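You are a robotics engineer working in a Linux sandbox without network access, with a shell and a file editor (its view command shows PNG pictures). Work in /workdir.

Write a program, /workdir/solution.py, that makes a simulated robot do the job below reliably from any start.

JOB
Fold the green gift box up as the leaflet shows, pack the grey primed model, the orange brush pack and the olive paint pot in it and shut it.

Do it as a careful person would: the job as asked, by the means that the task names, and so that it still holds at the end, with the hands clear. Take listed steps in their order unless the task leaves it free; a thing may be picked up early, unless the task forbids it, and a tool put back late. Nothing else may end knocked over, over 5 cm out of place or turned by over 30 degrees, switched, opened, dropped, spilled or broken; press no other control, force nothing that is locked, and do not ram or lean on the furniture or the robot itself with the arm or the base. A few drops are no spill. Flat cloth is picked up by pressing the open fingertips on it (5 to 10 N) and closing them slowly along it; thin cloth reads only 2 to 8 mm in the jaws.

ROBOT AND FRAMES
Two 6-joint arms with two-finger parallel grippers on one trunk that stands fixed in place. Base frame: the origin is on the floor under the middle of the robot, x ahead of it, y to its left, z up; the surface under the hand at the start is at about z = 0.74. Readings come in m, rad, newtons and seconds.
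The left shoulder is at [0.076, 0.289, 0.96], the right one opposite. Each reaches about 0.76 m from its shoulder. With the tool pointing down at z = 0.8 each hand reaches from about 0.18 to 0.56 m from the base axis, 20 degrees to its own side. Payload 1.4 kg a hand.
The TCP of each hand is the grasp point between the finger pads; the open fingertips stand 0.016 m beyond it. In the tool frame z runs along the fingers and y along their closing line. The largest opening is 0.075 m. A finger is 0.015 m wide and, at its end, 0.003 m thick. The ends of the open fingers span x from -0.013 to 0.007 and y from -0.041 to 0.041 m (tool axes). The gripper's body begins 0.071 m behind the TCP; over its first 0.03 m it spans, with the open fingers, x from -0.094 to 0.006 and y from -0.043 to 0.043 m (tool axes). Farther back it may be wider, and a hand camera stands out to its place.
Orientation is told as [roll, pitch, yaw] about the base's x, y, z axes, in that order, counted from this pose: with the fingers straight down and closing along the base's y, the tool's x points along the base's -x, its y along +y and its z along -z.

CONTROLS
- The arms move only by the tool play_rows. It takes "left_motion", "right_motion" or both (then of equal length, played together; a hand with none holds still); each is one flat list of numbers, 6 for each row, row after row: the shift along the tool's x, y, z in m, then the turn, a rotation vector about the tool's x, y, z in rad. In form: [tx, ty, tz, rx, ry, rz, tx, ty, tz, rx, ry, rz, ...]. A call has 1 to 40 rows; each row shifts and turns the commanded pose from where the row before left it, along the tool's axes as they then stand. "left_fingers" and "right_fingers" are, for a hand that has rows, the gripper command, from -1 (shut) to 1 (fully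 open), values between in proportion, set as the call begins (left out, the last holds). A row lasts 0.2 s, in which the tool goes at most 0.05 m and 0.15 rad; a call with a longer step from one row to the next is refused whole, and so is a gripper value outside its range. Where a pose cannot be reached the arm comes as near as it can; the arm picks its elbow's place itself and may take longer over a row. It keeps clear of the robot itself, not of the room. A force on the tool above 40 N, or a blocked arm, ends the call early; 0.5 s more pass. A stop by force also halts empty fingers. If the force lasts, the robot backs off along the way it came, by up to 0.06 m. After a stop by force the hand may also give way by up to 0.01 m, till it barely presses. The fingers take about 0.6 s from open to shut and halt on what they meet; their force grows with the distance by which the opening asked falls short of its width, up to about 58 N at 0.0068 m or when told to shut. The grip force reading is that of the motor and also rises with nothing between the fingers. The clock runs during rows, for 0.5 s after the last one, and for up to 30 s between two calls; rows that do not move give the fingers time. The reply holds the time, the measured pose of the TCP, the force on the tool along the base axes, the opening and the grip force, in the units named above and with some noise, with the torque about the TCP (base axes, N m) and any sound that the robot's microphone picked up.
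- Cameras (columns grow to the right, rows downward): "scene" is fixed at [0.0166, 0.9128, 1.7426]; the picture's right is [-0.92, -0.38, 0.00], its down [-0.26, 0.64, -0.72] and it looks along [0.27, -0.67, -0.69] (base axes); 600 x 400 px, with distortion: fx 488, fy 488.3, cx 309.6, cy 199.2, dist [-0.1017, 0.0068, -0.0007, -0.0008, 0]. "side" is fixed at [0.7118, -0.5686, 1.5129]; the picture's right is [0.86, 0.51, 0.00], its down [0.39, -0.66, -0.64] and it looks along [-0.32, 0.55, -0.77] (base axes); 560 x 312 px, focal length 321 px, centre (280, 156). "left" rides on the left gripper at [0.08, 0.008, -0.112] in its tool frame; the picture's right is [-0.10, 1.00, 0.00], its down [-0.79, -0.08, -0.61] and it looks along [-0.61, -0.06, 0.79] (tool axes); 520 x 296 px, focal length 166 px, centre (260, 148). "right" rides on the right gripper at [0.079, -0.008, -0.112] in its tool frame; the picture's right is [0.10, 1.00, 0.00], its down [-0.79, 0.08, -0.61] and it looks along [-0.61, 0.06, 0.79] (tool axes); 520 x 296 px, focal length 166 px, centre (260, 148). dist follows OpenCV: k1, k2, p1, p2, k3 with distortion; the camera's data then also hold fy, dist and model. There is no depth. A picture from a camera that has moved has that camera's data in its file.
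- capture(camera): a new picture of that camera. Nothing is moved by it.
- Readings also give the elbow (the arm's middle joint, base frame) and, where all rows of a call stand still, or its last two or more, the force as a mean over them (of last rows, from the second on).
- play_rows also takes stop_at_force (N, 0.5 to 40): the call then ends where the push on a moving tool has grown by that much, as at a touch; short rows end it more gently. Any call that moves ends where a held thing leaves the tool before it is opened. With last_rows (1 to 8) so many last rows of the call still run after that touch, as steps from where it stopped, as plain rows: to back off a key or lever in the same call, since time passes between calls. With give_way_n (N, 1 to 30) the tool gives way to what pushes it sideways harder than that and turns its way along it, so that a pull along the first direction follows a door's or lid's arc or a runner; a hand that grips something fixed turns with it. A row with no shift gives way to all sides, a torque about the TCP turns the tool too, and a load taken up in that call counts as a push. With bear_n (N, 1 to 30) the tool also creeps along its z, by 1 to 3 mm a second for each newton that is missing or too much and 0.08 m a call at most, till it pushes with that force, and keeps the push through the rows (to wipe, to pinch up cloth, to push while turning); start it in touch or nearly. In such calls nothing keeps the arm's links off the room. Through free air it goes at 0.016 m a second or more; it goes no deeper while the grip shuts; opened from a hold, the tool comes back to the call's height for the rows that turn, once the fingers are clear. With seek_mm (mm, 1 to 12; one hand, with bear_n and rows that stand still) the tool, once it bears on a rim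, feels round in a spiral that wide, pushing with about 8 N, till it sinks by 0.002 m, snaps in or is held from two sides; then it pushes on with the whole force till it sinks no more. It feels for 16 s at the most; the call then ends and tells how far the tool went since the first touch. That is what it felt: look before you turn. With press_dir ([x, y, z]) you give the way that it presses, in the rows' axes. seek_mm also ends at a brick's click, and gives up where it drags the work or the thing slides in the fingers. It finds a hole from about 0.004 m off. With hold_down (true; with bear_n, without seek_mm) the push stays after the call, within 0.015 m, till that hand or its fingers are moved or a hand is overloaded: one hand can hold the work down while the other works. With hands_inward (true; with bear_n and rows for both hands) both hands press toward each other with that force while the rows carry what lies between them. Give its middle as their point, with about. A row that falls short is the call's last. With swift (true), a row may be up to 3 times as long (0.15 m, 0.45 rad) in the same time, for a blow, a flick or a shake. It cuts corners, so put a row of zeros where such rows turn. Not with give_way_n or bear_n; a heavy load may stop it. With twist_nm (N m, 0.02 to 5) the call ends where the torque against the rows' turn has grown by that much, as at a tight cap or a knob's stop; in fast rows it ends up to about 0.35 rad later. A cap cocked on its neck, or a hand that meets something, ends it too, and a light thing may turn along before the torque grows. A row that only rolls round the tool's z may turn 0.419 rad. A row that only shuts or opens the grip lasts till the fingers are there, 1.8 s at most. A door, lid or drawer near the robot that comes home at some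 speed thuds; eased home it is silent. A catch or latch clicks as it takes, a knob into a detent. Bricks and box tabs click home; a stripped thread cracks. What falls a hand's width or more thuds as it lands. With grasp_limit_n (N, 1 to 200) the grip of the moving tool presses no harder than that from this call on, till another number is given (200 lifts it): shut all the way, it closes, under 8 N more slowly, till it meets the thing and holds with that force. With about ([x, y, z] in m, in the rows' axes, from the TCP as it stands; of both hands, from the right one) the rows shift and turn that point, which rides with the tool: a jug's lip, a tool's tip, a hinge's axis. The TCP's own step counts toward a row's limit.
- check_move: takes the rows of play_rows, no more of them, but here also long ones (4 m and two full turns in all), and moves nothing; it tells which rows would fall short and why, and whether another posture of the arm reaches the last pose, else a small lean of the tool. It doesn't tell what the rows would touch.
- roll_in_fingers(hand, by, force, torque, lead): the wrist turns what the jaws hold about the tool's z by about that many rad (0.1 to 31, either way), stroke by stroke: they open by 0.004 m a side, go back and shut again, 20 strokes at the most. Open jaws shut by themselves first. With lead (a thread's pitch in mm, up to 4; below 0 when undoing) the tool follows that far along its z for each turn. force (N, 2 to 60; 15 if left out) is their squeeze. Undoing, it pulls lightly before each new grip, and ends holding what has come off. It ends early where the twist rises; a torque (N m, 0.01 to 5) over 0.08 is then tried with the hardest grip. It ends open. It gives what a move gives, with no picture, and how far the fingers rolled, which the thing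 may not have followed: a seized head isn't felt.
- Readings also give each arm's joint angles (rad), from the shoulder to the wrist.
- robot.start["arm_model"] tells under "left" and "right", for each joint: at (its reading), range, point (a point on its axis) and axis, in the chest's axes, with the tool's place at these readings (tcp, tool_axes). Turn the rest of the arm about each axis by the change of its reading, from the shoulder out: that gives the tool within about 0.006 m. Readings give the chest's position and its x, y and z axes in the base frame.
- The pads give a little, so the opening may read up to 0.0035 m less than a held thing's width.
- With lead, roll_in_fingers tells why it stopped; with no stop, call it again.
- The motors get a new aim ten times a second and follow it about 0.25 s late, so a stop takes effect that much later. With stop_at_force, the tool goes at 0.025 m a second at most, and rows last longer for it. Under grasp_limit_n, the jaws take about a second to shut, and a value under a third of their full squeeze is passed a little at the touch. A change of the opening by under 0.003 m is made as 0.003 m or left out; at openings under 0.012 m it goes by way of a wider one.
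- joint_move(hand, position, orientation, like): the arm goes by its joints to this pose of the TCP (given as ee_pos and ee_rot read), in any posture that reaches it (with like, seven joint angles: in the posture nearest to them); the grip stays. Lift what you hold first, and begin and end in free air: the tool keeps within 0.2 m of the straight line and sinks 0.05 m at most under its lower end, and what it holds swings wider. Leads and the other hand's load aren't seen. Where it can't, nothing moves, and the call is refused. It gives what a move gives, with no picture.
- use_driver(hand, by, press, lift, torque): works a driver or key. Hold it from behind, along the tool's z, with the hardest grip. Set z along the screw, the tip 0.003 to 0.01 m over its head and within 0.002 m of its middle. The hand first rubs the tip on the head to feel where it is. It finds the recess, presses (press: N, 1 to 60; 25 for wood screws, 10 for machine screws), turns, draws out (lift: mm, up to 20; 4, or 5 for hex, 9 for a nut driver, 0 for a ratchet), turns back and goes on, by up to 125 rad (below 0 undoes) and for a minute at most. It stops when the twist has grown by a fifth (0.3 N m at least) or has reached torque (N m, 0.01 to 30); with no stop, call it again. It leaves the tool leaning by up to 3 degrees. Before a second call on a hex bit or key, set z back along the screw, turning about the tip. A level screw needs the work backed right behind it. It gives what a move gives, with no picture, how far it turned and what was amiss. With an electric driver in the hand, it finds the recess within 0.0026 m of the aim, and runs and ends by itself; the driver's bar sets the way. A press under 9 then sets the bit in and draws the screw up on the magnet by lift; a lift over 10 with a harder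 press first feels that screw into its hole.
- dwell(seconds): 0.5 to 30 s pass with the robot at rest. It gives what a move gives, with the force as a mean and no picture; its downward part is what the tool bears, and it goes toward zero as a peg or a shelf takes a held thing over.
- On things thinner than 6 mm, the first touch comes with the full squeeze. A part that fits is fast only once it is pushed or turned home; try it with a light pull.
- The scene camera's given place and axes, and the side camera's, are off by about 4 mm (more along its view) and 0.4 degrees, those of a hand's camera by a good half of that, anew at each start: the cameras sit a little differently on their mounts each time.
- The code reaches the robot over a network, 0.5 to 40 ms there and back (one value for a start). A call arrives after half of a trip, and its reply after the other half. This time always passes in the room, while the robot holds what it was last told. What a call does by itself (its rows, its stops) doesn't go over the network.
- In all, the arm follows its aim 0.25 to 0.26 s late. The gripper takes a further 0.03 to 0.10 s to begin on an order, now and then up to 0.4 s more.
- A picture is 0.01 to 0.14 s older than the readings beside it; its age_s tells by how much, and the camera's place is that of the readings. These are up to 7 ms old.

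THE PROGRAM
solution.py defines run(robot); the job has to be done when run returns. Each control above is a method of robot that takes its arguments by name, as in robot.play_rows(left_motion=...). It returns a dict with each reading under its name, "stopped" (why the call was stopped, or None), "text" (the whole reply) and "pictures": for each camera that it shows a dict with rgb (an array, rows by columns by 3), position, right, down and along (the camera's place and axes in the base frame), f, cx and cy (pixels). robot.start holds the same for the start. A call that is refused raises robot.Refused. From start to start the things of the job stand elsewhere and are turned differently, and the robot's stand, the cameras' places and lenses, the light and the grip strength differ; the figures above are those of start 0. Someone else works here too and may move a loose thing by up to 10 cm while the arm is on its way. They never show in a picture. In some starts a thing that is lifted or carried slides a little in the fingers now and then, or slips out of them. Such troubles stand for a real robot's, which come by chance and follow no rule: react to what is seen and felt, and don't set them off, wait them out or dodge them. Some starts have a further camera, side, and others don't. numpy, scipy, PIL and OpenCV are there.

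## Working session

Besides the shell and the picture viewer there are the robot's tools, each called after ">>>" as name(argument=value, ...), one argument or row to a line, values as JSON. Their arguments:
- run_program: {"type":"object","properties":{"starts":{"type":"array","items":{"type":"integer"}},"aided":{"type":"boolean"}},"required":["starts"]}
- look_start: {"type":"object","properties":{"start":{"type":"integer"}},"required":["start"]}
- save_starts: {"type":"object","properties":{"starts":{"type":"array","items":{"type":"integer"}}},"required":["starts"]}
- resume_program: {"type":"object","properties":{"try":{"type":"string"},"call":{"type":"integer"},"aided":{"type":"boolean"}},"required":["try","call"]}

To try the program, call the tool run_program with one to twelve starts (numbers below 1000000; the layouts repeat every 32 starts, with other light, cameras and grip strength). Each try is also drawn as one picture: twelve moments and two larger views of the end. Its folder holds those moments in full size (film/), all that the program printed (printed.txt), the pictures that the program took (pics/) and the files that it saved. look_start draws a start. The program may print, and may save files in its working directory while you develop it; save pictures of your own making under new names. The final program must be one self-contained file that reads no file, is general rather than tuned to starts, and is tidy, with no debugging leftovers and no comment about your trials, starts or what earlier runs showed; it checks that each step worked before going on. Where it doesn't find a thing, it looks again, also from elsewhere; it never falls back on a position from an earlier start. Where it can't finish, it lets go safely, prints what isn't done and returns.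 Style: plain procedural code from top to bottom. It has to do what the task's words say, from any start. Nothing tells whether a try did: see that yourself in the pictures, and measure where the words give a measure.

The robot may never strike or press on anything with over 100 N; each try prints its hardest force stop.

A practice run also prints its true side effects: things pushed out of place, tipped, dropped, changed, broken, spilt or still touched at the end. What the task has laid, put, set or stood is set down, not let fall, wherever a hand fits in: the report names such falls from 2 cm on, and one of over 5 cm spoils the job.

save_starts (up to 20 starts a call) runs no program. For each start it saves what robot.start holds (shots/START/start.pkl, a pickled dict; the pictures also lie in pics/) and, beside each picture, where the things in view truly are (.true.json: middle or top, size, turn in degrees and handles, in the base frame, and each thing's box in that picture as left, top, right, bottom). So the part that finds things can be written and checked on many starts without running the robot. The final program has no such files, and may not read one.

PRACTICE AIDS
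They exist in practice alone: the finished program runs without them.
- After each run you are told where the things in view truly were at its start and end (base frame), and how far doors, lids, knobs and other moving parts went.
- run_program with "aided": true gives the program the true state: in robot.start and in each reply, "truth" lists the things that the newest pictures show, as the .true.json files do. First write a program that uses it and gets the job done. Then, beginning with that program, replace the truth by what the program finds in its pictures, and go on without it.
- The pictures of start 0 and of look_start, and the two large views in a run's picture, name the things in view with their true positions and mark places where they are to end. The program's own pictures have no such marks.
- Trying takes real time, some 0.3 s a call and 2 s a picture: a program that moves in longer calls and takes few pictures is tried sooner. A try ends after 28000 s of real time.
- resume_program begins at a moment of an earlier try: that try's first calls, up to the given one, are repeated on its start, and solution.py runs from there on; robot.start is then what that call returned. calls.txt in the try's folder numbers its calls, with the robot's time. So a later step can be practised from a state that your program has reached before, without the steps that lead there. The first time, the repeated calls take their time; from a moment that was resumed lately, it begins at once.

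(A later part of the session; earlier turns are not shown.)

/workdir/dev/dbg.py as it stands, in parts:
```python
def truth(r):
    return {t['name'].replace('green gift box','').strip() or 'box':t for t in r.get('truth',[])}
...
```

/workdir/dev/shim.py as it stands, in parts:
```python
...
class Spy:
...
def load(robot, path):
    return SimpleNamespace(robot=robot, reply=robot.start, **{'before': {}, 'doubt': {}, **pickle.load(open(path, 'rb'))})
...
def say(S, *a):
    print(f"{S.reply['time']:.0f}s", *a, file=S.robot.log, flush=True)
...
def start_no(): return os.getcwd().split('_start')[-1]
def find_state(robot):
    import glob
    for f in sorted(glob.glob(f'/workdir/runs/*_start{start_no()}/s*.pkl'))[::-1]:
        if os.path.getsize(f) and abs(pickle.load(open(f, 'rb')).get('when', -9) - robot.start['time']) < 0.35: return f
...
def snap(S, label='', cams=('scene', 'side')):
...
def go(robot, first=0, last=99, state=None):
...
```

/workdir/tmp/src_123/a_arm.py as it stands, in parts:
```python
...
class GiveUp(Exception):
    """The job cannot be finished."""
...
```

```bash
cd /workdir; cat src/b_card.py src/d_plan.py src/e_move.py
```

```text
# ---------------------------------------------------------------- the card

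CARD = 0.0028
# Half of the blank (mm): each panel's parent, a point of its crease with the way outward (degrees), and its outline.
HALF_PANELS = {
    'floor': (None, (0, 0, 0), [(0, -76.6), (91.4, -76.6), (91.4, 76.6), (0, 76.6)]),
    'side': ('floor', (91.4, 0, 0), [(91.4, -74), (139.5, -74), (139.5, 74), (91.4, 74)]),
    'front ear': ('side', (116, -73.2, -90), [(94, -73.2), (94, -132), (127, -132), (138, -112), (138, -73.2)]),
    'back ear': ('side', (116, 73.2, 90), [(138, 73.2), (138, 111), (127, 131), (94, 131), (94, 73.2)]),
    'front wall': ('floor', (0, -76.6, -90), [(0, -125.7), (91, -125.7), (91, -76.6), (0, -76.6)]),
    'wall top': ('front wall', (0, -125.7, -90), [(0, -132.4), (88, -132.4), (88, -125.7), (0, -125.7)]),
    'inner wall': ('wall top', (0, -132.4, -90),
                   [(0, -178), (33, -178), (34, -181), (66, -181), (67, -178), (85, -178), (88, -132.4), (0, -132.4)]),
    'back wall': ('floor', (0, 76.6, 90), [(0, 76.6), (90, 76.6), (90, 125.6), (0, 125.6)]),
    'lid': ('back wall', (0, 125.6, 90), [(0, 125.6), (87, 125.6), (87, 268.4), (0, 268.4)]),
    'wing': ('lid', (87, 212, 0), [(87, 133), (97, 137), (108, 148), (118, 163), (126, 177), (126, 247), (87, 261)]),
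    'flap': ('lid', (0, 268.4, 90), [(0, 268.4), (82, 268.4), (70, 309), (0, 309)])}


def inside(outline, points):
    """How far each point lies inside an outline (m)."""
    return np.array([cv2.pointPolygonTest(np.float32(outline[:, :2] * 1000), (x * 1000, y * 1000), True) for x, y, *_ in points]) / 1000


def face_points(outline, spacing):
    x, y = grid(*[np.linspace(a, b, int((b - a) / spacing) + 2) for a, b in zip(outline.min(0)[:2], outline.max(0)[:2])])
    points = np.c_[x, y, 0 * x]
    return points[inside(outline, points) > -0.001]


def make_panels():
    """The blank's panels; 'near' and 'far' are as the robot sees them when the lid lies to its left."""
    panels = {}
    for name, (parent, (x, y, outward), half) in HALF_PANELS.items():
        half = np.array(half) / 1000
        for sign, prefix in ((1, 'far '), (-1, 'near ')) if half[0, 0] else ((1, ''),):
            outline = (half * [sign, 1])[::sign] if prefix else np.r_[half[1:-1], half[-2:0:-1] * [-1, 1]]
            outline = np.c_[outline, np.zeros(len(outline))]
            panels[prefix + name] = SimpleNamespace(
                parent=prefix + parent if parent == 'side' else parent, crease=np.array([sign * x, y, 0]) / 1000,
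                axes=turn(2, np.radians(outward + 180 * (sign < 0 and outward == 0))), outline=outline,
                fine=face_points(outline, 0.007), coarse=face_points(outline, 0.018))
    return panels


PANELS = make_panels()
HINGES = list(PANELS)[1:]


def frames(box, folds):
    """For each panel, the turn and the shift that carry its points from the flat blank to the room.

    Besides the creases' angles, folds may hold 'pitch' and 'roll', by which the floor is tipped up on its front or a side crease."""
    M, origin = lying(box)
    pitch, roll = folds.get('pitch', 0), folds.get('roll', 0)
    tipped, foot = turn(0, np.radians(pitch)) @ turn(1, -np.radians(roll)), np.array([-0.0914 * np.sign(roll), -0.078, 0])
    placed = {'floor': (M @ tipped, origin + CARD / 2 * UP + M @ (foot - tipped @ foot))}
    for name in HINGES:
        panel = PANELS[name]
        R, t = placed[panel.parent]
        fold = panel.axes @ turn(1, -np.radians(folds[name])) @ panel.axes.T
        placed[name] = R @ fold, t + R @ (panel.crease - fold @ panel.crease)
    return placed


def card_points(box, folds, kind='coarse', without=()):
    return np.concatenate([getattr(PANELS[name], kind) @ R.T + t for name, (R, t) in frames(box, folds).items() if name not in without])


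def standing(points):
    return points[points[:, 2] > TABLE + 0.012]


def crease_frame(box, folds, name, own=False):
    """A point of a panel's crease and the axes (out, along, up) there, on the panel's parent or on the panel itself."""
    panel = PANELS[name]
    M, t = frames(box, folds)[name if own else panel.parent]
    return M @ panel.crease + t, M @ panel.axes


# ---------------------------------------------------------------- planning

GOOD = 0.8
LEANS = range(-36, 37, 12)


def step(out, up, tilt=0, push=(0, 0), finger=0, back=0, along=0, folds=None, across=1):
    """A pose of the hand in axes (out, along, up), with its jaws across the line 'along'.

    out, up: the working point (mm); tilt: of the fingers toward out (degrees); push: out and up (N), and along;
    finger: the working point's place between the fingertips (mm outward); back: a retreat along the fingers (mm);
    folds: the creases that differ from the present ones at this step; across: 0 turns the jaws along the line."""
    return SimpleNamespace(point=np.array([out, 0, up]) / 1000, tilt=tilt, push=np.array([push[0], along, push[1]], float),
                           finger=finger / 1000, back=back / 1000, folds=folds or {}, across=across)


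def polar(angle, radius, tilt=None, **more):
    """A step on a panel that stands at this angle to its parent, by default with the fingers in the panel's plane."""
    return step(radius * cos(angle), radius * sin(angle), angle - 90 if tilt is None else tilt, **more)


def make_ways(S, hands, places, steps, flip, lean, cost, opening, tilt=0.0, low_corner=False):
    """One way through the steps for each flip of the camera's side and lean about the jaws' line.

    places has an origin and axes for each step. With low_corner, the working point is the fingertip's lowest corner."""
    points, turns, tips, forces = [], [], [], []
    corner = np.clip(np.sin(lean) * flip / 0.1, -1, 1) * 0.0075 * low_corner
    for (origin, axes), s in zip(places, steps):
        turns.append(axes @ turn(1, -np.radians(s.tilt + tilt)) @ turn(0, lean) @ turn(2, -flip * s.across * np.pi / 2) @ DOWNWARD)
        points.append(origin + apply(axes, s.point) - s.back * turns[-1][..., 2])
        tips.append(TIP + np.c_[-corner, flip * s.finger, 0 * corner])
        forces.append(apply(axes, s.push) + 0 * points[-1])
    states = [{**S.folds, **s.folds} for s in steps]
    return SimpleNamespace(hands=hands, box=S.box, poses=[np.stack(a, 1) for a in (points, turns, tips, forces)], opening=opening,
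                           cost=cost + 0 * lean, room=np.ones(len(lean)), states=states,
                           card=np.concatenate([card_points(S.box, folds, 'outline') for folds in states]))


def keep_off_card(S, ways, part, touched=(), opening=0.0, margin=0.0005, states=None):
    """Marks down the ways in which, at these steps, the fingers meet a panel other than the touched ones or the palm meets any."""
    for k in part:
        point, R, tip = [a[:, k] for a in ways.poses[:3]]
        tcp, R = np.float32(point - apply(R, tip)), np.float32(R)
        for folds in states or [ways.states[k]]:
            fine, coarse = card_points(S.box, folds, 'fine', touched), standing(card_points(S.box, folds))
            fine = np.float32(standing(fine[gap(spheres(fine, 0)[:, None], spheres(np.unique(point.round(2), axis=0), 0)) < 0.1]))
            fingers = finger_gap((fine - tcp[:, None]) @ R, opening).min(-1, initial=1)
            palm = palm_gap((np.float32(coarse) - tcp[:, None]) @ R).min(-1, initial=1)
            ways.room = np.minimum(ways.room, (np.minimum(fingers, palm - 0.004) - margin) / 0.003)
    return ways


def crease_ways(S, name, steps, shifts=(0,), leans=LEANS, opening=0.04, hands=SIDE, own=False, flips=(1, -1), best_lean=0):
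    """Ways through steps at a panel's crease, shifted along it (mm); the first shift and best_lean are preferred."""
    shift, flip, lean = grid(np.array(shifts) / 1000, flips, np.radians(leans))
    places = [crease_frame(S.box, {**S.folds, **s.folds}, name, own) for s in steps]
    places = [(origin + shift[:, None] * axes[:, 1], axes) for origin, axes in places]
    cost = 0.4 * np.abs(np.abs(lean) - np.radians(best_lean)) + 2 * np.abs(shift - shift[0])
    return make_ways(S, hands, places, steps, flip, lean, cost, opening, low_corner=PANELS[name].parent == 'floor' and not own)


def hold_ways(S, spots, push, lines=(0, 45, 90, 135), states=None, hands=SIDE, leans=(0, -18, 18, -36, 36)):
    """Ways to pin the card to the table with shut fingers at one of the spots (mm), pushing as given in the box's axes."""
    k, line, flip, lean = grid(np.arange(len(spots)), np.radians(lines), (1, -1), np.radians(leans))
    place = carried(np.c_[spots, np.zeros(len(spots))] / 1000, S.box)[k], turn(2, S.box[2] + line)
    steps = [step(0, 60), step(0, 11), step(0, 3, push=(0, -4)), step(0, 3)]
    ways = make_ways(S, hands, [place] * 4, steps, flip, lean, 0.3 * np.abs(lean), 0.0, low_corner=True)
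    ways.poses[3][:, 3] = turn(2, S.box[2]) @ push
    ways.spot = np.array(spots)[k]
    return keep_off_card(S, keep_off_card(S, ways, [0], margin=0.002), [3], margin=0.004, states=states)


def moved(poses, old, new):
    """Poses that ride along as the box goes from old to new; new may have one pose for each step."""
    (A, a), (B, b) = lying(old), lying(new)
    M = B @ A.T
    return [apply(M, poses[0] - a) + b, M @ poses[1], poses[2], apply(M, poses[3])]


def rate(S, hand, poses, opening, room=1.0, things=()):
    """How well the arm can do each row of poses (GOOD is with ease, 0 not at all), and its spheres as it truly stands and as commanded."""
    points, R, tips, forces = poses
    true = backward(hand, points - apply(R, tips), R)
    backing = np.where((forces[..., 2] < -2.5) & (points[..., 2] < TABLE + 0.07), points[..., 0] - S.edge, 1).min(-1)
    score = np.minimum(np.minimum(room, backing / 0.025), joint_room(true).min(-1) / 0.15 + 0.5)
    k = np.flatnonzero(score > 0)
    joints = np.stack(aim(S, hand, *[a[k] for a in poses]), 1)
    lag = length(np.diff(forward(hand, joints)[0], axis=1)).max((1, 2))
    score[k] = np.min([score[k], joint_room(joints).min((1, 2)) / 0.15, (0.108 - lag) / 0.02], 0)
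    joints[:, 0] = true[k]
    shapes, k = balls(hand, joints[score[k] > 0], opening), k[score[k] > 0]
    bulk = shapes[:, 0, :, FINGER_BALLS:]
    over = (bulk[..., 2] - bulk[..., 3]).min((1, 2)) - TABLE
    clear = np.minimum(wall_gap(S, shapes[:, 0]), gap(shapes[:, 0], np.concatenate([NOTHING, *things]))).min(1)
    score[k] = np.min([score[k], (body_gap(hand, shapes).min((1, 2)) - 0.005) / 0.02, (over - 0.008) / 0.012, clear / 0.01], 0)
    return np.minimum(score, GOOD), dict(zip(k, shapes))


def options(S, sets, box, things=()):
    """The ways of these sets that a hand can do with the box at this pose, the best first; those tried in vain come later."""
    found = []
    for ways in sets:
        poses = moved(ways.poses, ways.box, box)
        for hand in ways.hands:
            score, shapes = rate(S, hand, poses, ways.opening, ways.room, things)
            found += [SimpleNamespace(hand=hand, index=k, box=box, poses=[a[k] for a in poses], opening=ways.opening, shape=shapes[k],
                                      score=score[k], cost=ways.cost[k] / 2 + 0.12 * S.tried.count((hand, k)), at=None, extra=np.zeros(6))
                      for k in np.flatnonzero(score > 0)]
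    return sorted(found, key=lambda way: way.cost - way.score)


def moved_points(S, points, box):
    M, origin = lying(S.box)
    return carried(np.atleast_2d(points - origin) @ M, box).reshape(np.shape(points))


def card_room(S, points, box):
    """How well points of the card keep off the robot and the furniture, and the card stays on the table, with the box at this pose."""
    points, middle = moved_points(S, points, box), moved_points(S, card_points(S.box, S.folds), box).mean(0)
    return min((plate_gap(points).min() - 0.004) / 0.015, wall_gap(S, spheres(points, 0)) / 0.012, (min(middle[0], box[0]) - S.edge - 0.035) / 0.03)


def job(work, aid=(), meet=(slice(None), [3]), in_line=(0, 1.0), then=()):
    """Sets of ways for the working hand and for the aiding hand, and the jobs that must follow with the box in the same place.

    meet: the steps of each at which the hands must keep apart; in_line: an axis of the box, and how far apart along it the hands may push."""
    return SimpleNamespace(work=work, aid=aid, meet=meet, in_line=in_line, then=then)


def choose(S, task, box, things=()):
    """The score and the best way, or pair of ways, for a job with the box at this pose."""
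    limit = min([card_room(S, task.work[0].card, box)] + [choose(S, later, box, things)[0] for later in task.then])
    workers = options(S, task.work, box, things) if limit > 0 else []
    if not workers or not task.aid:
        return (min(limit, workers[0].score), workers[:1]) if workers else (0, [])
    helpers, best, top = options(S, task.aid, box, things), (0, []), -0.5
    axis = turn(2, box[2])[:, task.in_line[0]]
    for way in workers[:40]:
        near = [h for h in helpers if h.hand != way.hand and min(way.score, h.score) - way.cost - h.cost > top
                and abs((h.poses[0][-1] - way.poses[0][2]) @ axis) <= task.in_line[1]][:100]
        if near:
            apart = gap(np.array([h.shape[:, task.meet[1]].reshape(-1, 4) for h in near]), way.shape[:, task.meet[0]])
            for helper, space in zip(near, (apart - 0.008) / 0.022):
                score = min(way.score, helper.score, space)
                if score > 0 and score - way.cost - helper.cost > top:
                    top, best = score - way.cost - helper.cost, (min(score, limit), [way, helper])
    return best


# ---------------------------------------------------------------- moving

def rows_through(starts, goals, speed):
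    """Rows that lead the commands of one or both arms through lists of joint angles; speed is in m a row."""
    rows, now = {hand: [] for hand in goals}, dict(starts)
    for k, pace in enumerate(np.broadcast_to(speed, max(len(g) for g in goals.values()))):
        ends, count = {hand: g[min(k, len(g) - 1)] for hand, g in goals.items()}, 1
        for hand, end in ends.items():
            p, R = forward(hand, np.linspace(now[hand], end, 9))
            count = max(count, 8 * length(np.diff(p, axis=0)).max() / pace, 8 * Rotation.from_matrix(inverse(R[:-1]) @ R[1:]).magnitude().max() / 0.14)
        for hand, end in ends.items():
            p, R = forward(hand, np.linspace(now[hand], end, int(np.ceil(count)) + 1))
            rows[hand] += np.c_[apply(inverse(R[:-1]), np.diff(p, axis=0)), Rotation.from_matrix(inverse(R[:-1]) @ R[1:]).as_rotvec()].tolist()
            now[hand] = end
    return rows


def play(S, goals, speed=0.02, still=0, jaws=None, **options):
    """Moves one or both arms through lists of joint angles, with the jaws set to this opening as they begin."""
    rows = {hand: r + [[0.0] * 6] * still for hand, r in rows_through(S.command, goals, speed).items()}
    for hand in goals:
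        S.command[hand] = goals[hand][-1]
        if jaws is not None:
            options[hand + '_fingers'] = float(np.clip(jaws / 0.0375 - 1, -1, 1))
    for k in range(0, len(rows[hand]), 40):
        S.reply = S.robot.play_rows(**{h + '_motion': sum(r[k:k + 40], []) for h, r in rows.items()}, **options)
        S.sounds += str(S.reply.get('heard', ''))
        trouble = S.reply['stopped'] or next((f'{key}: {value}' for key, value in S.reply.items() if 'out of reach' in key), None)
        if trouble:
            S.adrift.update(SIDE)
            raise Miss(trouble)


def settle(S):
    """After a stop, makes each arm's command known again, by a move of its joints to where it stands."""
    for hand in sorted(S.adrift):
        p, R = read_pose(S, hand)
        yaw, pitch, roll = Rotation.from_matrix(R @ DOWNWARD).as_euler('ZYX')
        S.command[hand] = read_joints(S, hand)
        try:
            S.reply = S.robot.joint_move(hand=hand, position=p.tolist(), orientation=[roll, pitch, yaw], like=S.reply[hand + '_joint angles'])
            S.adrift.remove(hand)
        except S.robot.Refused:
            continue


def wait(S, seconds):
    S.reply = S.robot.dwell(seconds=seconds)


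def arm_now(S, hand):
    return balls(hand, np.array([S.command[hand], read_joints(S, hand) + S.offset[hand]]), width(S, hand)).reshape(-1, 4)


def obstacles(S, hand):
    return np.concatenate([spheres(standing(card_points(S.box, S.folds)), 0.004), arm_now(S, OTHER[hand]) + [0, 0, 0, 0.012], *item_spheres(S)])


def air(S, hand, q, opening, things):
    """How much free air there is round a hand at these joint angles."""
    b = balls(hand, q + S.offset[hand], opening)
    return np.min([gap(b, things), wall_gap(S, b), body_gap(hand, b) + 0.005, (b[..., 2] - b[..., 3]).min(-1) - TABLE - 0.01], 0)


def route(S, hand, goal, jaws=None, load=NOTHING, **options):
    """Moves a hand through free air to these joint angles, round the card, the things and the other arm.

    The jaws open at once, but close only at the end of the way; load is a held thing in the tool frame."""
    things, start, opening, random = obstacles(S, hand), S.command[hand], max(width(S, hand), jaws or 0), np.random.default_rng(0)

    def cost(vias):
        knots = np.r_[[start], vias, [goal]]
        path = np.concatenate([np.linspace(a, b, int(np.abs(b - a).max() / 0.06) + 2) for a, b in zip(knots, knots[1:])])
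        room, (tcp, R) = air(S, hand, path, opening, things), forward(hand, path + S.offset[hand])
        if len(load):
            b = np.dstack([tcp[:, None] + load[:, :3] @ inverse(R), np.tile(load[:, 3], (len(path), 1))])
            room = np.minimum(room, np.minimum(gap(b, things), wall_gap(S, b))) + 0.015
        need = np.min([0.03 + 0 * room, room[0] + 0.2 * length(tcp - tcp[0]), room[-1] + 0.2 * length(tcp - tcp[-1])], 0)
        lack = np.maximum(need - room, 0)
        return (lack ** 2).sum() * 4000 + length(np.diff(knots, axis=0)).sum() + 100 * np.maximum(0.04 - joint_room(vias), 0).sum(), lack.max()

    def shifted(q, back, rise):
        p, R = forward(hand, q)
        other = backward(hand, p - back * R[:, 2] + max(TABLE + rise - p[2], 0) * UP, R)
        return other if joint_room(other) > 0.04 else q

    ends = [(0, 0), (0.04, 0), (0, 0.09), (0, 0.14), (0.08, 0.2)]
    best = min([np.array([shifted(start, *a), shifted(goal, *b)]) for a in ends for b in ends], key=lambda vias: cost(vias)[0])
    least = cost(best)
    for k in range(300):
        if least[1] < 0.004:
            break
        trial = best + random.normal(0, (0.12 if len(load) else 0.35) * 0.994 ** k, (2, 6)) * (random.random((2, 6)) < 0.4)
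        outcome = cost(trial)
        if outcome[0] < least[0]:
            best, least = trial, outcome
    if jaws is not None and jaws < width(S, hand) - 0.003:
        play(S, {hand: best}, 0.045)
        best, options['still'] = [], 3
    play(S, {hand: [*best, goal]}, 0.02 if len(load) else 0.045, jaws=jaws, **options)


def home(hand):
    return backward(hand, np.array([0.27, 0.42 * SIDE[hand], 1.0]), turn(1, -0.25) @ DOWNWARD)


def camera_joints(S, hand, eye, target, heading):
    """Joint angles that put a hand's camera at eye, with target in the clear part of its picture; heading is where the picture's foot points."""
    ahead = (target - eye) / length(target - eye)[..., None]
    across = np.cross(ahead, -turn(2, heading)[..., 0])
    across /= length(across)[..., None]
    R = np.stack([np.cross(across, ahead), across, ahead], -1) @ turn(1, 0.42)
    return backward(hand, eye - R @ S.mount[hand][0], R) - S.offset[hand]


def view_from(S, hand, eye, target, heading):
    """A list with a view of the table at target from as near to this place and heading (degrees) as is free; empty if nothing near is."""
    changes = np.stack(grid(np.arange(-0.2, 0.11, 0.04), np.arange(-0.36, 0.37, 0.04), (-0.04, 0, 0.04), (0, -20, 20, -40, 40)), 1)
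    changes = changes[np.argsort(length(changes * [1, 1, 1.2, 0.003]))]
    q = camera_joints(S, hand, eye + changes[:, :3], np.r_[target[:2], TABLE], np.radians(heading + changes[:, 3]))
    q = q[joint_room(q) > 0.1][:200]
    free = q[air(S, hand, q, 0.0, obstacles(S, hand)) > 0.035]
    if len(free):
        route(S, hand, free[0], 0.0, still=2, grasp_limit_n=200)
    return [take_view(S, hand) for _ in free[:1]]


def joints_of(S, way, steps):
    """The joint readings and commands for these steps of a way, where the box, or the item that the way is for, now stands."""
    return aim(S, way.hand, *[a[list(steps)] for a in moved(way.poses, way.box, S.box if way.at is None else way.at)])


def within_lag(hand, place, command):
    """The command, drawn so near to the joints' place that the arm does not count as blocked."""
    lag = length(forward(hand, command)[0] - forward(hand, place)[0])
    return place + (command - place) / max(lag / 0.096, 1)


def follow(S, way, steps, speed=0.02, fix=0, **options):
    """Plays steps of a way; fix is how often the joints' friction is then made up for."""
    rest, command = joints_of(S, way, steps)
    play(S, {way.hand: command}, speed, **options)
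    for _ in range(fix):
        now = read_joints(S, way.hand)
        play(S, {way.hand: [within_lag(way.hand, now, S.command[way.hand] + 0.7 * (rest[-1] - now))]}, speed)


def together(S, parts, speed=0.015, **options):
    """Plays steps of two ways at once; parts has each way with its steps."""
    play(S, {way.hand: joints_of(S, way, steps)[1] for way, steps in parts}, speed, **options)


def steer(S, parts, speed=0.008):
    """Like together, but after each move the hands make up for how far they have fallen short, and keep that up from then on."""
    short = {way.hand: 0 for way, _ in parts}
    for k in np.repeat(range(len(parts[0][1])), 2):
        aims = [(way, *np.ravel(joints_of(S, way, [steps[k]])).reshape(2, 6)) for way, steps in parts]
        play(S, {way.hand: [within_lag(way.hand, rest - short[way.hand], command + way.extra)] for way, rest, command in aims}, speed, still=1)
        for way, rest, _ in aims:
            short[way.hand] = rest - read_joints(S, way.hand)
            way.extra += 0.6 * short[way.hand]
            way.extra /= max(1, length(forward(way.hand, rest + way.extra)[0] - forward(way.hand, rest)[0]) / 0.035)


def make_room(S, way):
    """Sends the other hand away if it is near where this way leads."""
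    other = OTHER[way.hand]
    if gap(way.shape.reshape(-1, 4), arm_now(S, other)) < 0.05:
        route(S, other, home(other))


def arrive(S, way, jaws=None):
    route(S, way.hand, joints_of(S, way, [0])[1][0], way.opening if jaws is None else jaws, still=1, grasp_limit_n=200)


def withdraw(S, hand):
    p, R = forward(hand, S.command[hand])
    back = backward(hand, p - 0.05 * R[:, 2] + 0.01 * UP, R)
    if p[2] < TABLE + 0.2 and joint_room(back) > 0.03:
        play(S, {hand: [back]}, 0.015)
    route(S, hand, home(hand))


def let_go(S):
    """After a mishap: takes the load off both hands, opens them a little and draws them back."""
    for attempt in range(5):
        try:
            settle(S)
            for hand in SIDE:
                if attempt == 0:
                    play(S, {hand: [read_joints(S, hand)]}, 0.02, 3, min(width(S, hand) + 0.016, 0.075), grasp_limit_n=200)
            for hand in list(SIDE)[::(-1) ** attempt]:
                withdraw(S, hand)
            if not S.adrift:
                return
        except Miss:
            continue
```

```bash
cd /workdir; cat src/g_survey.py src/i_items.py; grep -n -A30 '## 9' runs/123_start64/log.txt | cut -c1-230; ls runs/123_start64/s*.pkl runs/123_start83/s*.pkl | tr '\n' ' '
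```

```text
# ---------------------------------------------------------------- the table and what stands on it

CELL, CORNER = 0.004, np.array([0.1, -0.8])
CELLS = np.stack(np.meshgrid(np.arange(0.1, 0.9, CELL), np.arange(-0.8, 0.8, CELL), TABLE, indexing='ij'), -1)[:, :, 0]
LEANING, LOW_THINGS = 0.3, 0.06


def look_up(chart, points):
    return chart[tuple(np.clip((points[..., k] - CORNER[k]) / CELL + 0.5, 0, chart.shape[k] - 1).astype(int) for k in (0, 1))]


def wall_gap(S, b):
    """Least distance from spheres to the leaflet's stand, which leans back, and to low things that must stay in their place."""
    height = b[..., 2] - TABLE
    return (np.minimum(look_up(S.tall, b) + LEANING * height, np.maximum(look_up(S.low, b), height - LOW_THINGS)) - b[..., 3]).min(-1)


def distance_to(mask):
    return (ndimage.distance_transform_edt(~mask) - ndimage.distance_transform_edt(mask)) * CELL if mask.any() else np.ones(mask.shape)


def map_table(S, views):
    """Finds the table's near edge and what stands at its back; gives the cells at which something other than bare table or card is seen."""
    bare, seen = np.zeros((2,) + CELLS.shape[:2])
    for view in views:
        uv = pixels(view, CELLS)
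        (red, green, blue), clear = np.moveaxis(sample(view.rgb, uv), -1, 0) + 1, sample(view.clear, uv) > 0.9
        white = (green > 125) & (np.abs(red - blue) < 0.045 * green) & (np.abs(2 * green - red - blue) < 0.08 * green)
        plain = ndimage.binary_closing(clear & (white | (sample(view.green, uv) > 0.1) & (green > 70)), iterations=2)
        parts = ndimage.label(ndimage.binary_opening(plain, iterations=2))[0]
        bare += np.isin(parts, parts[(CELLS[..., 0] < 0.52) & (parts > 0)])
        seen += clear
    near = (np.abs(CELLS[0, :, 1]) < 0.5) & bare.any(0)
    S.edge = np.percentile(CELLS[(bare > 0).argmax(0), 0, 0][near], 50)
    taken = ndimage.binary_opening((bare < 0.3 * seen) | (seen == 0) & (CELLS[..., 0] > 0.55), iterations=2) & (CELLS[..., 0] > S.edge + 0.03)
    parts = ndimage.label(taken)[0]
    tall = taken & np.isin(parts, parts[-1])
    S.tall = distance_to(tall)
    return taken & ~tall


def make_item(size, rims, colour, top, band=None):
    """size: of its body (m); rims: the heights at which its outline shows on the near and on the far side; band: that of a dark line round it.

    colour is higher on the item than beside it; top tells whether a pixel can be of the item's top."""
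    half = np.array(size) / 2
    if size[0] == size[1]:
        outward = turn(2, np.arange(20) * np.pi / 10)[..., 0]
        rim = outward * half[0]
    else:
        sides = [(x, s, 0, s) for x in np.linspace(-0.85, 0.85, 8) for s in (1, -1)] + [(s, y, s, 0) for y in (-0.6, -0.2, 0.2, 0.6) for s in (1, -1)]
        rim, outward = np.c_[np.array(sides)[:, :2] * half[:2], np.zeros(24)], np.c_[np.array(sides)[:, 2:], np.zeros(24)]
    return SimpleNamespace(size=size, rim=rim, outward=outward, rims=rims, colour=colour, top=top, band=band)


ITEMS = {'model': make_item((0.1, 0.05, 0.033), (0.003, 0.019), lambda r, g, b: -np.log(g) - 2 * (np.abs(r - g) + np.abs(g - b)) / g,
                            lambda r, g, b: (np.abs(r - g) + np.abs(g - b) < 0.1 * g + 4) & (g > 55) & (g < 185)),
         'brush pack': make_item((0.1, 0.03, 0.02), (0, 0.02), lambda r, g, b: np.clip(1.5 * (r - g) / r - 0.1, 0, 0.3), lambda r, g, b: r > 1.04 * b),
         'paint pot': make_item((0.032, 0.032, 0.033), (0.033, 0.033),
                                lambda r, g, b: np.log(g) + 2.5 * np.clip((r - b) / g, 0, 0.1) - 2 * np.maximum(np.abs(r - g) / g - 0.05, 0),
                                lambda r, g, b: (np.abs(r - g) < 0.08 * g) & (g > 110) & (g - b < 0.16 * g), 0.0245)}
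BARREL = 0.034


def outline_contrast(views, images, item, poses, reach, surplus=0.0):
    """For each pose, how much the item's colour falls off across the outline that the item would have there; surplus weighs what is more than enough."""
    points, outward, total, weight = np.float32(carried(item.rim, poses)), np.float32(item.outward @ inverse(lying(poses)[0])), 0, len(item.rim) / 3
    for view, image in zip(views, images):
        facing = ((view.position - points) * outward).sum(-1) / length(view.position - points)
        p = points + UP * np.where(facing > 0, *item.rims)[..., None]
        (inner, a), (outer, b) = [np.moveaxis(sample(image, pixels(view, p + d * outward)), -1, 0) for d in (-reach, reach)]
        fall = np.clip(inner - outer, -0.1, 0.2) + surplus * np.clip(inner - outer - 0.2, 0, 1)
        total, weight = total + (fall * (a * b > 0.99)).sum(-1), weight + (a * b > 0.99).sum(-1)
        if item.band and reach < 0.0052:
            (above, a), (line, _), (below, b) = [np.moveaxis(sample(image, pixels(view, points + (item.band + d) * UP)), -1, 0) for d in (0.007, 0, -0.006)]
            shown = 2 * (a * b > 0.99) * (facing > 0.3)
            total, weight = total + (np.clip(np.minimum(above, below) - line, -0.1, 0.2) * shown).sum(-1), weight + shown.sum(-1)
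    return total / weight / 0.2


def odd_share(views, item, pose):
    """How much of what is seen of an item's top at this pose has the wrong colour."""
    points = carried(np.r_[0.3 * item.rim, 0.7 * item.rim] + item.rims[1] * UP, pose)
    odd = np.concatenate([~item.top(*sample(view.rgb, uv).T)[sample(view.clear, uv) > 0.99] for view in views for uv in [pixels(view, points)]])
    return odd.sum() / max(len(odd), 1)


def find_item(S, views, name, middle, spans):
    """The pose within spans (m) of the pose middle at which an item's outline shows best, and how well (0 to 1); the model's barrel points along its x."""
    item, found, pose = ITEMS[name], [], np.array(middle, float)
    images = [np.dstack([item.colour(*cv2.split(view.rgb + 10)), view.clear]) for view in views]
    turning, spacing = item.size[0] > item.size[1], 0.01 if len(views) > 2 else 0.006
    poses = np.stack(grid(*[m + np.arange(-span, span + 1e-6, spacing) for m, span in zip(middle, spans)], np.arange(0, np.pi * turning + 0.01, 27 * spacing)), 1)
    free = gap(spheres(lying(poses)[1] + 0.01 * UP, 0.006)[:, None], np.concatenate([NOTHING, *item_spheres(S, name), *packed_spheres(S)])) > 0
    poses = poses[free & (look_up(S.tall, poses) > 0.01) & (poses[:, 0] > S.edge)]
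    if not len(poses):
        return pose, 0
    coarse = outline_contrast(views, images, item, poses, 0.9 * spacing)
    for _ in range(6):
        for size, reach in ((0.003, 0.005), (0.0015, 0.003), (0.0005, 0.0025)):
            steps = size * np.arange(-3, 4)
            near = pose + np.stack(grid(steps, steps, 20 * steps if turning else [0]), 1)
            fine = outline_contrast(views, images, item, near, reach, 0.2)
            pose = np.average(near[fine > fine.max() - 0.02], 0) if size < 0.001 else near[fine.argmax()]
        found.append((outline_contrast(views, images, item, pose[None], reach)[0] - 0.5 * odd_share(views, item, pose), *pose))
        pose = poses[coarse.argmax()]
        coarse[length(poses[:, :2] - pose[:2]) < 0.02] = -1
    quality, *pose = max(found)
    if name == 'model':
        sign, y, x = np.meshgrid((1, -1), np.arange(-12, 12.1), np.arange(60, 80, 2.0), indexing='ij')
        points = carried(np.stack([sign * x, y, 0 * x + 26], -1).reshape(-1, 3) / 1000, pose)
        colour, clear = np.moveaxis([sample(image, pixels(view, points)).reshape(2, 25, -1, 2) for view, image in zip(views, images)], -1, 0)
        ridge = np.clip(np.minimum(colour[:, :, 4:-4] - colour[:, :, :-8], colour[:, :, 4:-4] - colour[:, :, 8:]), -0.02, 0.1) * (clear[:, :, 4:-4] > 0.99)
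        ends = ridge.mean(-1).max(-1).sum(0)
        pose[2] = wrap(pose[2] + np.pi * (ends[1] > ends[0] + 0.03 * np.cos(pose[2] - middle[2]) * (len(views) == 1)))
    return np.array(pose), quality


def shape_of(name, pose):
    long, wide, high = ITEMS[name].size
    if name == 'model':
        hull = [(x, y, 8, 14) for x in (-37, -12, 12, 37) for y in (-12, 12)]
        body = np.array(hull + [(-10, 0, 21, 13), (50, 0, 26, 5), (66, 0, 26, 5), (81, 0, 26, 5)]) / 1000
    else:
        body = spheres([(x, 0, high - wide / 2) for x in np.linspace(wide - long, long - wide, 5) / 2], 0.56 * wide)
    return np.c_[carried(body[:, :3], pose), body[:, 3]]


def item_spheres(S, without=None):
    return [shape_of(name, pose) for name, pose in S.items.items() if name != without]


def packed_spheres(S):
    return [shape_of(name, from_box(S, local)) for name, local in S.packed.items()]


def from_box(S, local):
    return np.r_[carried([np.r_[local[:2], 0]], S.box)[0, :2], S.box[2] + local[2]]
# ---------------------------------------------------------------- handling the items

GENTLE = 10
ASIDE = -0.215


def item_ways(S, name):
    """Ways to take an item across its width, with the jaws opened generously or just enough. Steps: near, at, lifted, over the box's rim."""
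    (long, wide, _), pose, sets = ITEMS[name].size, S.items[name], []
    lines, tilts = (range(0, 180, 15), [0]) if long == wide else ([0], (0, -9, 9, -16, 16))
    line, flip, lean, tilt = grid(np.radians(lines), (1, -1), np.radians(range(-45, 46, 9)), tilts)
    axes, height = turn(2, pose[2] + np.pi / 2 + line), 0.006 + 0.007 * np.abs(np.sin(lean)) + wide / 2 * np.abs(sin(tilt))
    origin = lying(pose)[1] + axes[..., 1] * 0.008 * np.tan(lean)[:, None] + UP * height[:, None]
    for spare in (0.022, 0.012):
        ways = make_ways(S, SIDE, [(origin, axes)] * 4, [step(0, 25, back=40), step(0, 0), step(0, 25), step(0, 64)], flip, lean,
                         0.5 * np.abs(lean) + np.abs(tilt) / 40 + 0.3 * (spare < 0.02), wide + spare, tilt)
        ways.box = pose
        sets.append(keep_off_card(S, ways, [0, 1], opening=ways.opening))
    return sets


def transfer(S, name, goals):
    """The score, the way and the goal that best take an item from where it lies to one of the goals, each given with its cost."""
    things = item_spheres(S, name) + [b - [0, 0, 0, 0.002] for b in packed_spheres(S)]
    things, best, top = [b - [0, 0, 0, 0.004] for b in things], (0, None, None), -9
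    for ways in item_ways(S, name):
        grips = options(S, [ways], ways.box, things)[:60]
        chosen = [way.index for way in grips]
        for goal, cost in goals if grips else ():
            there = SimpleNamespace(hands={way.hand for way in grips}, box=goal, poses=moved([a[chosen] for a in ways.poses], ways.box, goal), states=ways.states,
                                    opening=ITEMS[name].size[1] + 0.008, room=np.ones(len(grips)), cost=np.zeros(len(grips)))
            for end in options(S, [keep_off_card(S, there, [1], opening=there.opening, margin=-0.002)], goal, things):
                way, score = grips[end.index], min(end.score, grips[end.index].score)
                if end.hand == way.hand and score - way.cost - cost > top:
                    best, top = (score, way, goal), score - way.cost - cost
    return best


def places_aside(S, name):
    """Free places on the table to the right of where the box is folded, each with its cost."""
    poses = np.stack(grid(np.arange(S.edge + 0.04, 0.6, 0.02), np.arange(-0.46, 0, 0.02), np.radians(range(-180, 180, 30))), 1)
    own = shape_of(name, (0, 0, 0))
    b = np.dstack([carried(own[:, :3] - TABLE * UP, poses), np.tile(own[:, 3], (len(poses), 1))])
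    card = spheres(card_points(S.box, S.folds), 0)
    room = np.min([gap(b, np.concatenate([card, *item_spheres(S, name)])), wall_gap(S, b), (b[..., 0] - b[..., 3]).min(1) - S.edge + 0.01], 0)
    cost = 8 * np.maximum(0.04 - room, 0) + 5 * np.maximum((b[..., 1] + b[..., 3]).max(1) - ASIDE + 0.01, 0) + 0.3 * length(poses[:, :2] - S.items[name][:2])
    cost += 0.05 * np.abs(wrap(poses[:, 2] - S.items[name][2])) + 2 * np.maximum(length(poses[:, :2] - shoulder('right')[:2]) - 0.44, 0)
    order = np.argsort(np.where(room > 0.012, cost, 9))
    return [(poses[k], cost[k]) for k in np.r_[order[:8], order[8:400:25]] if room[k] > 0.012]


def places_in_box(S, name):
    """The model goes along the back wall, the brush pack along the front wall, and the pot beside the pack."""
    if name == 'model':
        spots = [(-s * BARREL / 2, y, 90 - 90 * s, 0.033 - y) for y in (0.031, 0.026) for s in (1, -1)]
    elif name == 'brush pack':
        spots = [(-0.021 * s, -0.028, yaw, 0) for s in (1, -1) for yaw in (0, 180)]
    else:
        spots = [(-0.055 * np.sign(S.packed['brush pack'][0]), -0.026, yaw, 0) for yaw in range(0, 360, 20)]
    return [(from_box(S, (x, y, np.radians(yaw))), 30 * cost) for x, y, yaw, cost in spots]


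def sight_item(S, hand, name, span):
    """Finds an item from close by, near where it was thought to be; gives how far off it was (m, with its turn)."""
    old, (pose, quality) = S.items[name], find_item(S, [take_view(S, hand)], name, S.items[name], (span, span))
    if quality < np.interp(length(pose[:2] - old[:2]), (0.008, 0.03), (0.32, 0.5)):
        del S.items[name]
        raise Miss(f'the {name} is not where it was')
    if name != 'model':
        pose[2] = old[2] + (name == 'brush pack') * wrap(2 * (pose[2] - old[2])) / 2
    S.items[name] = pose
    return length(pose[:2] - old[:2]) + 0.05 * abs(wrap(pose[2] - old[2]))


def draw_near(S, name):
    """Draws an item that is too far off to be taken toward the robot, under a light press of the fingers on its top."""
    pose, (long, wide, high), sets = S.items[name], ITEMS[name].size, []
    for hand in SIDE:
        shift, swing, flip, tilt = grid(np.array([0, -0.5, 0.5]) * (long - wide), np.radians([0, -15, 15]), (1, -1), (30, 40, 50, 58, 66))
        axes = turn(2, np.arctan2(*(pose[:2] - shoulder(hand)[:2])[::-1]) + swing)
        spots = carried(np.c_[shift, 0 * shift, 0 * shift + high], pose)
        steps = [step(4, 45), step(4, 14), step(4, -6, push=(0, -2.5)), step(-75, -6, push=(-2, -2.5)), step(-75, 45)]
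        sets.append(make_ways(S, [hand], [(spots, axes)] * 5, steps, flip, 0 * swing, tilt / 150 + 6 * np.abs(shift) + np.abs(swing) / 3, 0.0, tilt))
    for way in options(S, sets, S.box, item_spheres(S, name))[:1]:
        S.tried.append((way.hand, way.index))
        make_room(S, way)
        toward = way.poses[0][4] - way.poses[0][0]
        view_from(S, way.hand, lying(pose)[1] + 2 * toward + 0.2 * UP, pose, np.degrees(np.arctan2(-toward[1], -toward[0])))
        if sight_item(S, way.hand, name, 0.11) < 0.012:
            arrive(S, way)
            follow(S, way, [1], 0.012, fix=1)
            follow(S, way, [2], 0.006, still=2)
            follow(S, way, [3, 4], 0.008)
            S.items[name] = pose + 0.85 * toward
            view_from(S, way.hand, lying(pose)[1] + 2.5 * toward + 0.2 * UP, S.items[name], np.degrees(np.arctan2(-toward[1], -toward[0])))
            sight_item(S, way.hand, name, 0.08)
        return
    raise GiveUp(f'the {name} is out of reach')


def set_down(S, name, way, load, boxed):
    """Carries a held item to the place way.at, lowers it till it stands, and lets go."""
    hand = way.hand
    route(S, hand, joints_of(S, way, [2 + boxed])[1][0], load=load)
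    follow(S, way, [2 + boxed], fix=2)
    if width(S, hand) < 0.012:
        raise Miss(f'the {name} slipped out')
    if boxed:
        glance(S, hand)
    rest = joints_of(S, way, [2 + boxed, 2, 1])[1]
    play(S, {hand: S.command[hand] + rest[1:] - rest[0]}, (0.012, 0.006), still=1)
    play(S, {hand: [S.command[hand]]}, still=3, jaws=width(S, hand) + 0.01)
    S.items[name] = way.at
    play(S, {hand: S.command[hand] + rest[1::-1] - rest[2]}, 0.012)
    follow(S, way, [3], 0.015)


def carry_item(S, name, way, goal, boxed):
    """Takes an item and sets it down at goal, or back in its place if the way there is barred."""
    hand, way.at = way.hand, S.items[name]
    make_room(S, way)
    arrive(S, way)
    if sight_item(S, hand, name, 0.11) > 0.02:
        return
    way.at = S.items[name]
    follow(S, way, [0], 0.012, fix=1)
    if sight_item(S, hand, name, 0.02) > 0.01:
        return
    way.at = origin = S.items.pop(name)
    follow(S, way, [1], 0.012, fix=1)
    play(S, {hand: [S.command[hand]]}, still=6, jaws=0, grasp_limit_n=GENTLE)
    if not 0.014 < width(S, hand) < ITEMS[name].size[1] + 0.008:
        raise Miss(f'the {name} is not between the fingers')
    (p, R), body = forward(hand, joints_of(S, way, [1])[0][0] + S.offset[hand]), shape_of(name, origin)
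    load = np.c_[(body[:, :3] - p) @ R, body[:, 3]]
    follow(S, way, [2], 0.012)
    way.at = goal
    try:
        set_down(S, name, way, load, boxed)
    except Miss:
        if name in S.items or width(S, hand) < 0.012:
            raise
        settle(S)
        way.at = origin
        set_down(S, name, way, load, False)
    sight_item(S, hand, name, 0.02)


def in_the_way(S, name):
    if name not in S.items:
        seek_item(S, name)
    b = shape_of(name, S.items[name])
    return (b[:, 1] + b[:, 3]).max() > ASIDE + 0.02


def set_aside(S, names):
    """Sets the first of these items that can be taken down out of the way."""
    plans = [(*transfer(S, name, places_aside(S, name)), name) for name in names]
    score, way, goal, name = max(plans, key=lambda plan: min(plan[0], 0.4))
    if score > 0.2:
        carry_item(S, name, way, goal, False)
    else:
        draw_near(S, max(names, key=lambda name: S.items[name][0]))


def is_packed(S, name):
    if name not in S.items and name not in S.packed:
        seek_item(S, name)
    if name in S.items:
        local = np.r_[(S.items[name] - S.box)[:2] @ turn(2, S.box[2])[:2, :2], S.items[name][2] - S.box[2]]
        body = shape_of(name, local)
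        if (np.abs(body[:, :2]) + 0.85 * body[:, 3:] < [0.083, 0.064]).all():
            S.packed[name] = local
            del S.items[name]
    return name in S.packed


def pack(S, name):
    score, way, goal = transfer(S, name, places_in_box(S, name))
    if score > 0.1:
        carry_item(S, name, way, goal, True)
    else:
        set_aside(S, [name])
118:1162s ## 9 pack_items call 535 real 1307
119-1162s lock
120-1162s   prepare r2:0.80
121-1182s   look box 0.406 0.024 25 off [1.7 0.3 0.2] NB=86 FB=86 FW=89 BW=20 LID=4(-0) NW=91 FWi=90 FL=52(60) wt90
122-1182s carry_item model [0.377 0.045 0.44 ] True
123-1186s   sight_item 9 [ 0.373 -0.297  1.041]
124-1187s   sight_item 1 [ 0.373 -0.298  1.036]
125-  >> play_rows 1198.7 stopped in row 12 (right hand): the held thing left the tool; the commanded pose is now the measured one
126-1205s !! Miss the model slipped out ['carry_item:1470', 'set_down:1432']
127-1205s let_go
128-1223s   look box 0.406 0.024 25 off [1.5 0.3 0.2] NB=86 FB=86 FW=88 BW=19(22) LID=5(-0) NW=91 FWi=90 FL=51(60) wt90
129-1223s seek_item model
130-1301s carry_item model [0.377 0.045 0.44 ] True
131-1310s   sight_item 10 [ 0.413 -0.213  1.026]
132-1312s   sight_item 3 [ 0.415 -0.211  1.033]
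133-1328s   glance 132/202 [ 1.6 -0.9 -0.3]
134-1334s !! Miss the model is not where it was ['sight_item:1393']
135-1334s let_go
136-1351s   look box 0.406 0.024 25 off [1.6 0.  0.2] NB=86(88) FB=86 FW=88 BW=21 LID=2 NW=91 FWi=90 FL=53(60) wt90
137-1351s seek_item model
138-1430s carry_item brush pack [ 0.398 -0.01   3.582] True
139-1438s   sight_item 61 [ 0.485 -0.272  2.706]
140-1446s   look box 0.406 0.024 25 off [ 1.9 -0.1  0.2] NB=86 FB=87 FW=88 BW=22 LID=0 NW=90 FWi=91 FL=53(60) wt90
141-1446s carry_item brush pack [ 0.399 -0.01   3.581] True
142-1451s   sight_item 12 [ 0.48  -0.262  2.706]
143-1452s   sight_item 2 [ 0.481 -0.261  2.711]
144-1466s   glance 122/163 [-0.1  1.1  0.3]
145-1473s   sight_item 3 [ 0.401 -0.01   3.594]
146-1478s   look box 0.406 0.025 25 off [2.2 0.6 0.3] NB=86(88) FB=87 FW=88 BW=21 LID=2 NW=90 FWi=91 FL=53(60) wt90
147-1478s carry_item paint pot [0.467 0.025 1.488] True
148-1483s   sight_item 5 [ 0.469 -0.383  0.   ]
runs/123_start64/s0002.pkl runs/123_start64/s0026.pkl runs/123_start64/s0063.pkl runs/123_start64/s0106.pkl runs/123_start64/s0132.pkl runs/123_start64/s0154.pkl runs/123_start64/s0172.pkl runs/123_start64/s0189.pkl runs/123_start64/s0224.pkl runs/123_start64/s0244.pkl runs/123_start64/s0265.pkl runs/123_start64/s0286.pkl runs/123_start64/s0312.pkl runs/123_start64/s0323.pkl runs/123_start64/s0354.pkl runs/123_start64/s0379.pkl runs/123_start64/s0415.pkl runs/123_start64/s0439.pkl runs/123_start64/s0475.pkl runs/123_start64/s0513.pkl runs/123_start64/s0535.pkl runs/123_start64/s0544.pkl runs/123_start64/s0692.pkl runs/123_start64/s0723.pkl runs/123_start64/s0747.pkl runs/123_start64/stage0.pkl runs/123_start64/stage1.pkl runs/123_start64/stage10.pkl runs/123_start64/stage2.pkl runs/123_start64/stage3.pkl runs/123_start64/stage4.pkl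 runs/123_start64/stage5.pkl runs/123_start64/stage6.pkl runs/123_start64/stage7.pkl runs/123_start64/stage8.pkl runs/123_start64/stage9.pkl runs/123_start83/s0002.pkl runs/123_start83/s0026.pkl runs/123_start83/s0092.pkl runs/123_start83/s0166.pkl runs/123_start83/s0192.pkl runs/123_start83/s0271.pkl runs/123_start83/s0303.pkl runs/123_start83/s0320.pkl runs/123_start83/s0355.pkl runs/123_start83/s0375.pkl runs/123_start83/s0411.pkl runs/123_start83/s0432.pkl runs/123_start83/s0473.pkl runs/123_start83/s0498.pkl runs/123_start83/s0558.pkl runs/123_start83/s0597.pkl runs/123_start83/s0633.pkl runs/123_start83/s0656.pkl runs/123_start83/s0679.pkl runs/123_start83/s0717.pkl runs/123_start83/s0739.pkl runs/123_start83/s0763.pkl runs/123_start83/s0812.pkl runs/123_start83/s0836.pkl runs/123_start83/s0860.pkl runs/123_start83/stage0.pkl runs/123_start83/stage1.pkl runs/123_start83/stage10.pkl runs/123_start83/stage2.pkl runs/123_start83/stage3.pkl runs/123_start83/stage4.pkl runs/123_start83/stage5.pkl runs/123_start83/stage6.pkl runs/123_start83/stage7.pkl runs/123_start83/stage8.pkl runs/123_start83/stage9.pkl 
```

```bash
cd /workdir; cat > dev/r5.py <<'EOF'
_play, _steer, _follow = play, steer, follow
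TR = [0]
def play(S, goals, *a, **k):
    _play(S, goals, *a, **k)
    if TR[0]:
        TR[0] += 1
        if TR[0] % 2: snap(S, 's%d' % TR[1][TR[0] // 2 - 1])
def follow(S, way, steps, *a, **k):
    _follow(S, way, steps, *a, **k)
    if len(way.poses[0]) == 22 and list(steps)[-1] in (7, 10, 19): snap(S, 'w%d' % list(steps)[-1])
def steer(S, parts):
    TR[:] = 1, list(parts[0][1])
    try: _steer(S, parts)
    finally: TR[0] = 0
    raise GiveUp('enough')
def let_go(S): raise GiveUp('miss')
def run(robot):
    if start_no() == '64':
        robot = Spy(robot); S = load(robot, find_state(robot)); say(S, S.robot.truth.keys()); return
    go(robot, 10, 10)
EOF
./mk.sh r5; cat mk.sh; cat src/a_arm.py src/c_eyes.py src/h_look.py | wc -c; grep -n 'left the tool' runs/1[12]*/log.txt | cut -c1-150; ls runs/123_start83/pics | grep -c side
```

```text
cd /workdir; python3 - "$@" <<'P'
import glob,sys
s='\n\n'.join(open(f).read() for f in sorted(glob.glob('src/*.py')))
if len(sys.argv)>1: s+=open('dev/shim.py').read()+open(f'dev/{sys.argv[1]}.py').read()
open('solution.py','w').write(s); compile(s,'solution.py','exec')
P
29144
runs/110_start7/log.txt:48:  >> play_rows 355.9 stopped in row 7 (left hand): the held thing left the tool; the commanded pose is now the measured one
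runs/110_start7/log.txt:49:356s !! Miss stopped in row 7 (left hand): the held thing left the tool; the commanded pose is now the measured one ['raise
runs/111_start20/log.txt:20:  >> play_rows 115.9 stopped in row 1 (right hand): the held thing left the tool; the commanded pose is now the measured o
runs/111_start20/log.txt:21:116s !! Miss stopped in row 1 (right hand): the held thing left the tool; the commanded pose is now the measured one ['car
runs/123_start64/log.txt:125:  >> play_rows 1198.7 stopped in row 12 (right hand): the held thing left the tool; the commanded pose is now the measure
runs/123_start83/log.txt:228:  >> play_rows 1958.9 stopped in row 1 (right hand): the held thing left the tool; the commanded pose is now the measured
runs/123_start83/log.txt:229:1959s !! Miss stopped in row 1 (right hand): the held thing left the tool; the commanded pose is now the measured one ['s
runs/123_start83/log.txt:238:  >> play_rows 2089.7 stopped in row 5 (right hand): the held thing left the tool; the commanded pose is now the measured
runs/123_start83/log.txt:239:2090s !! Miss stopped in row 5 (right hand): the held thing left the tool; the commanded pose is now the measured one ['s
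2
```

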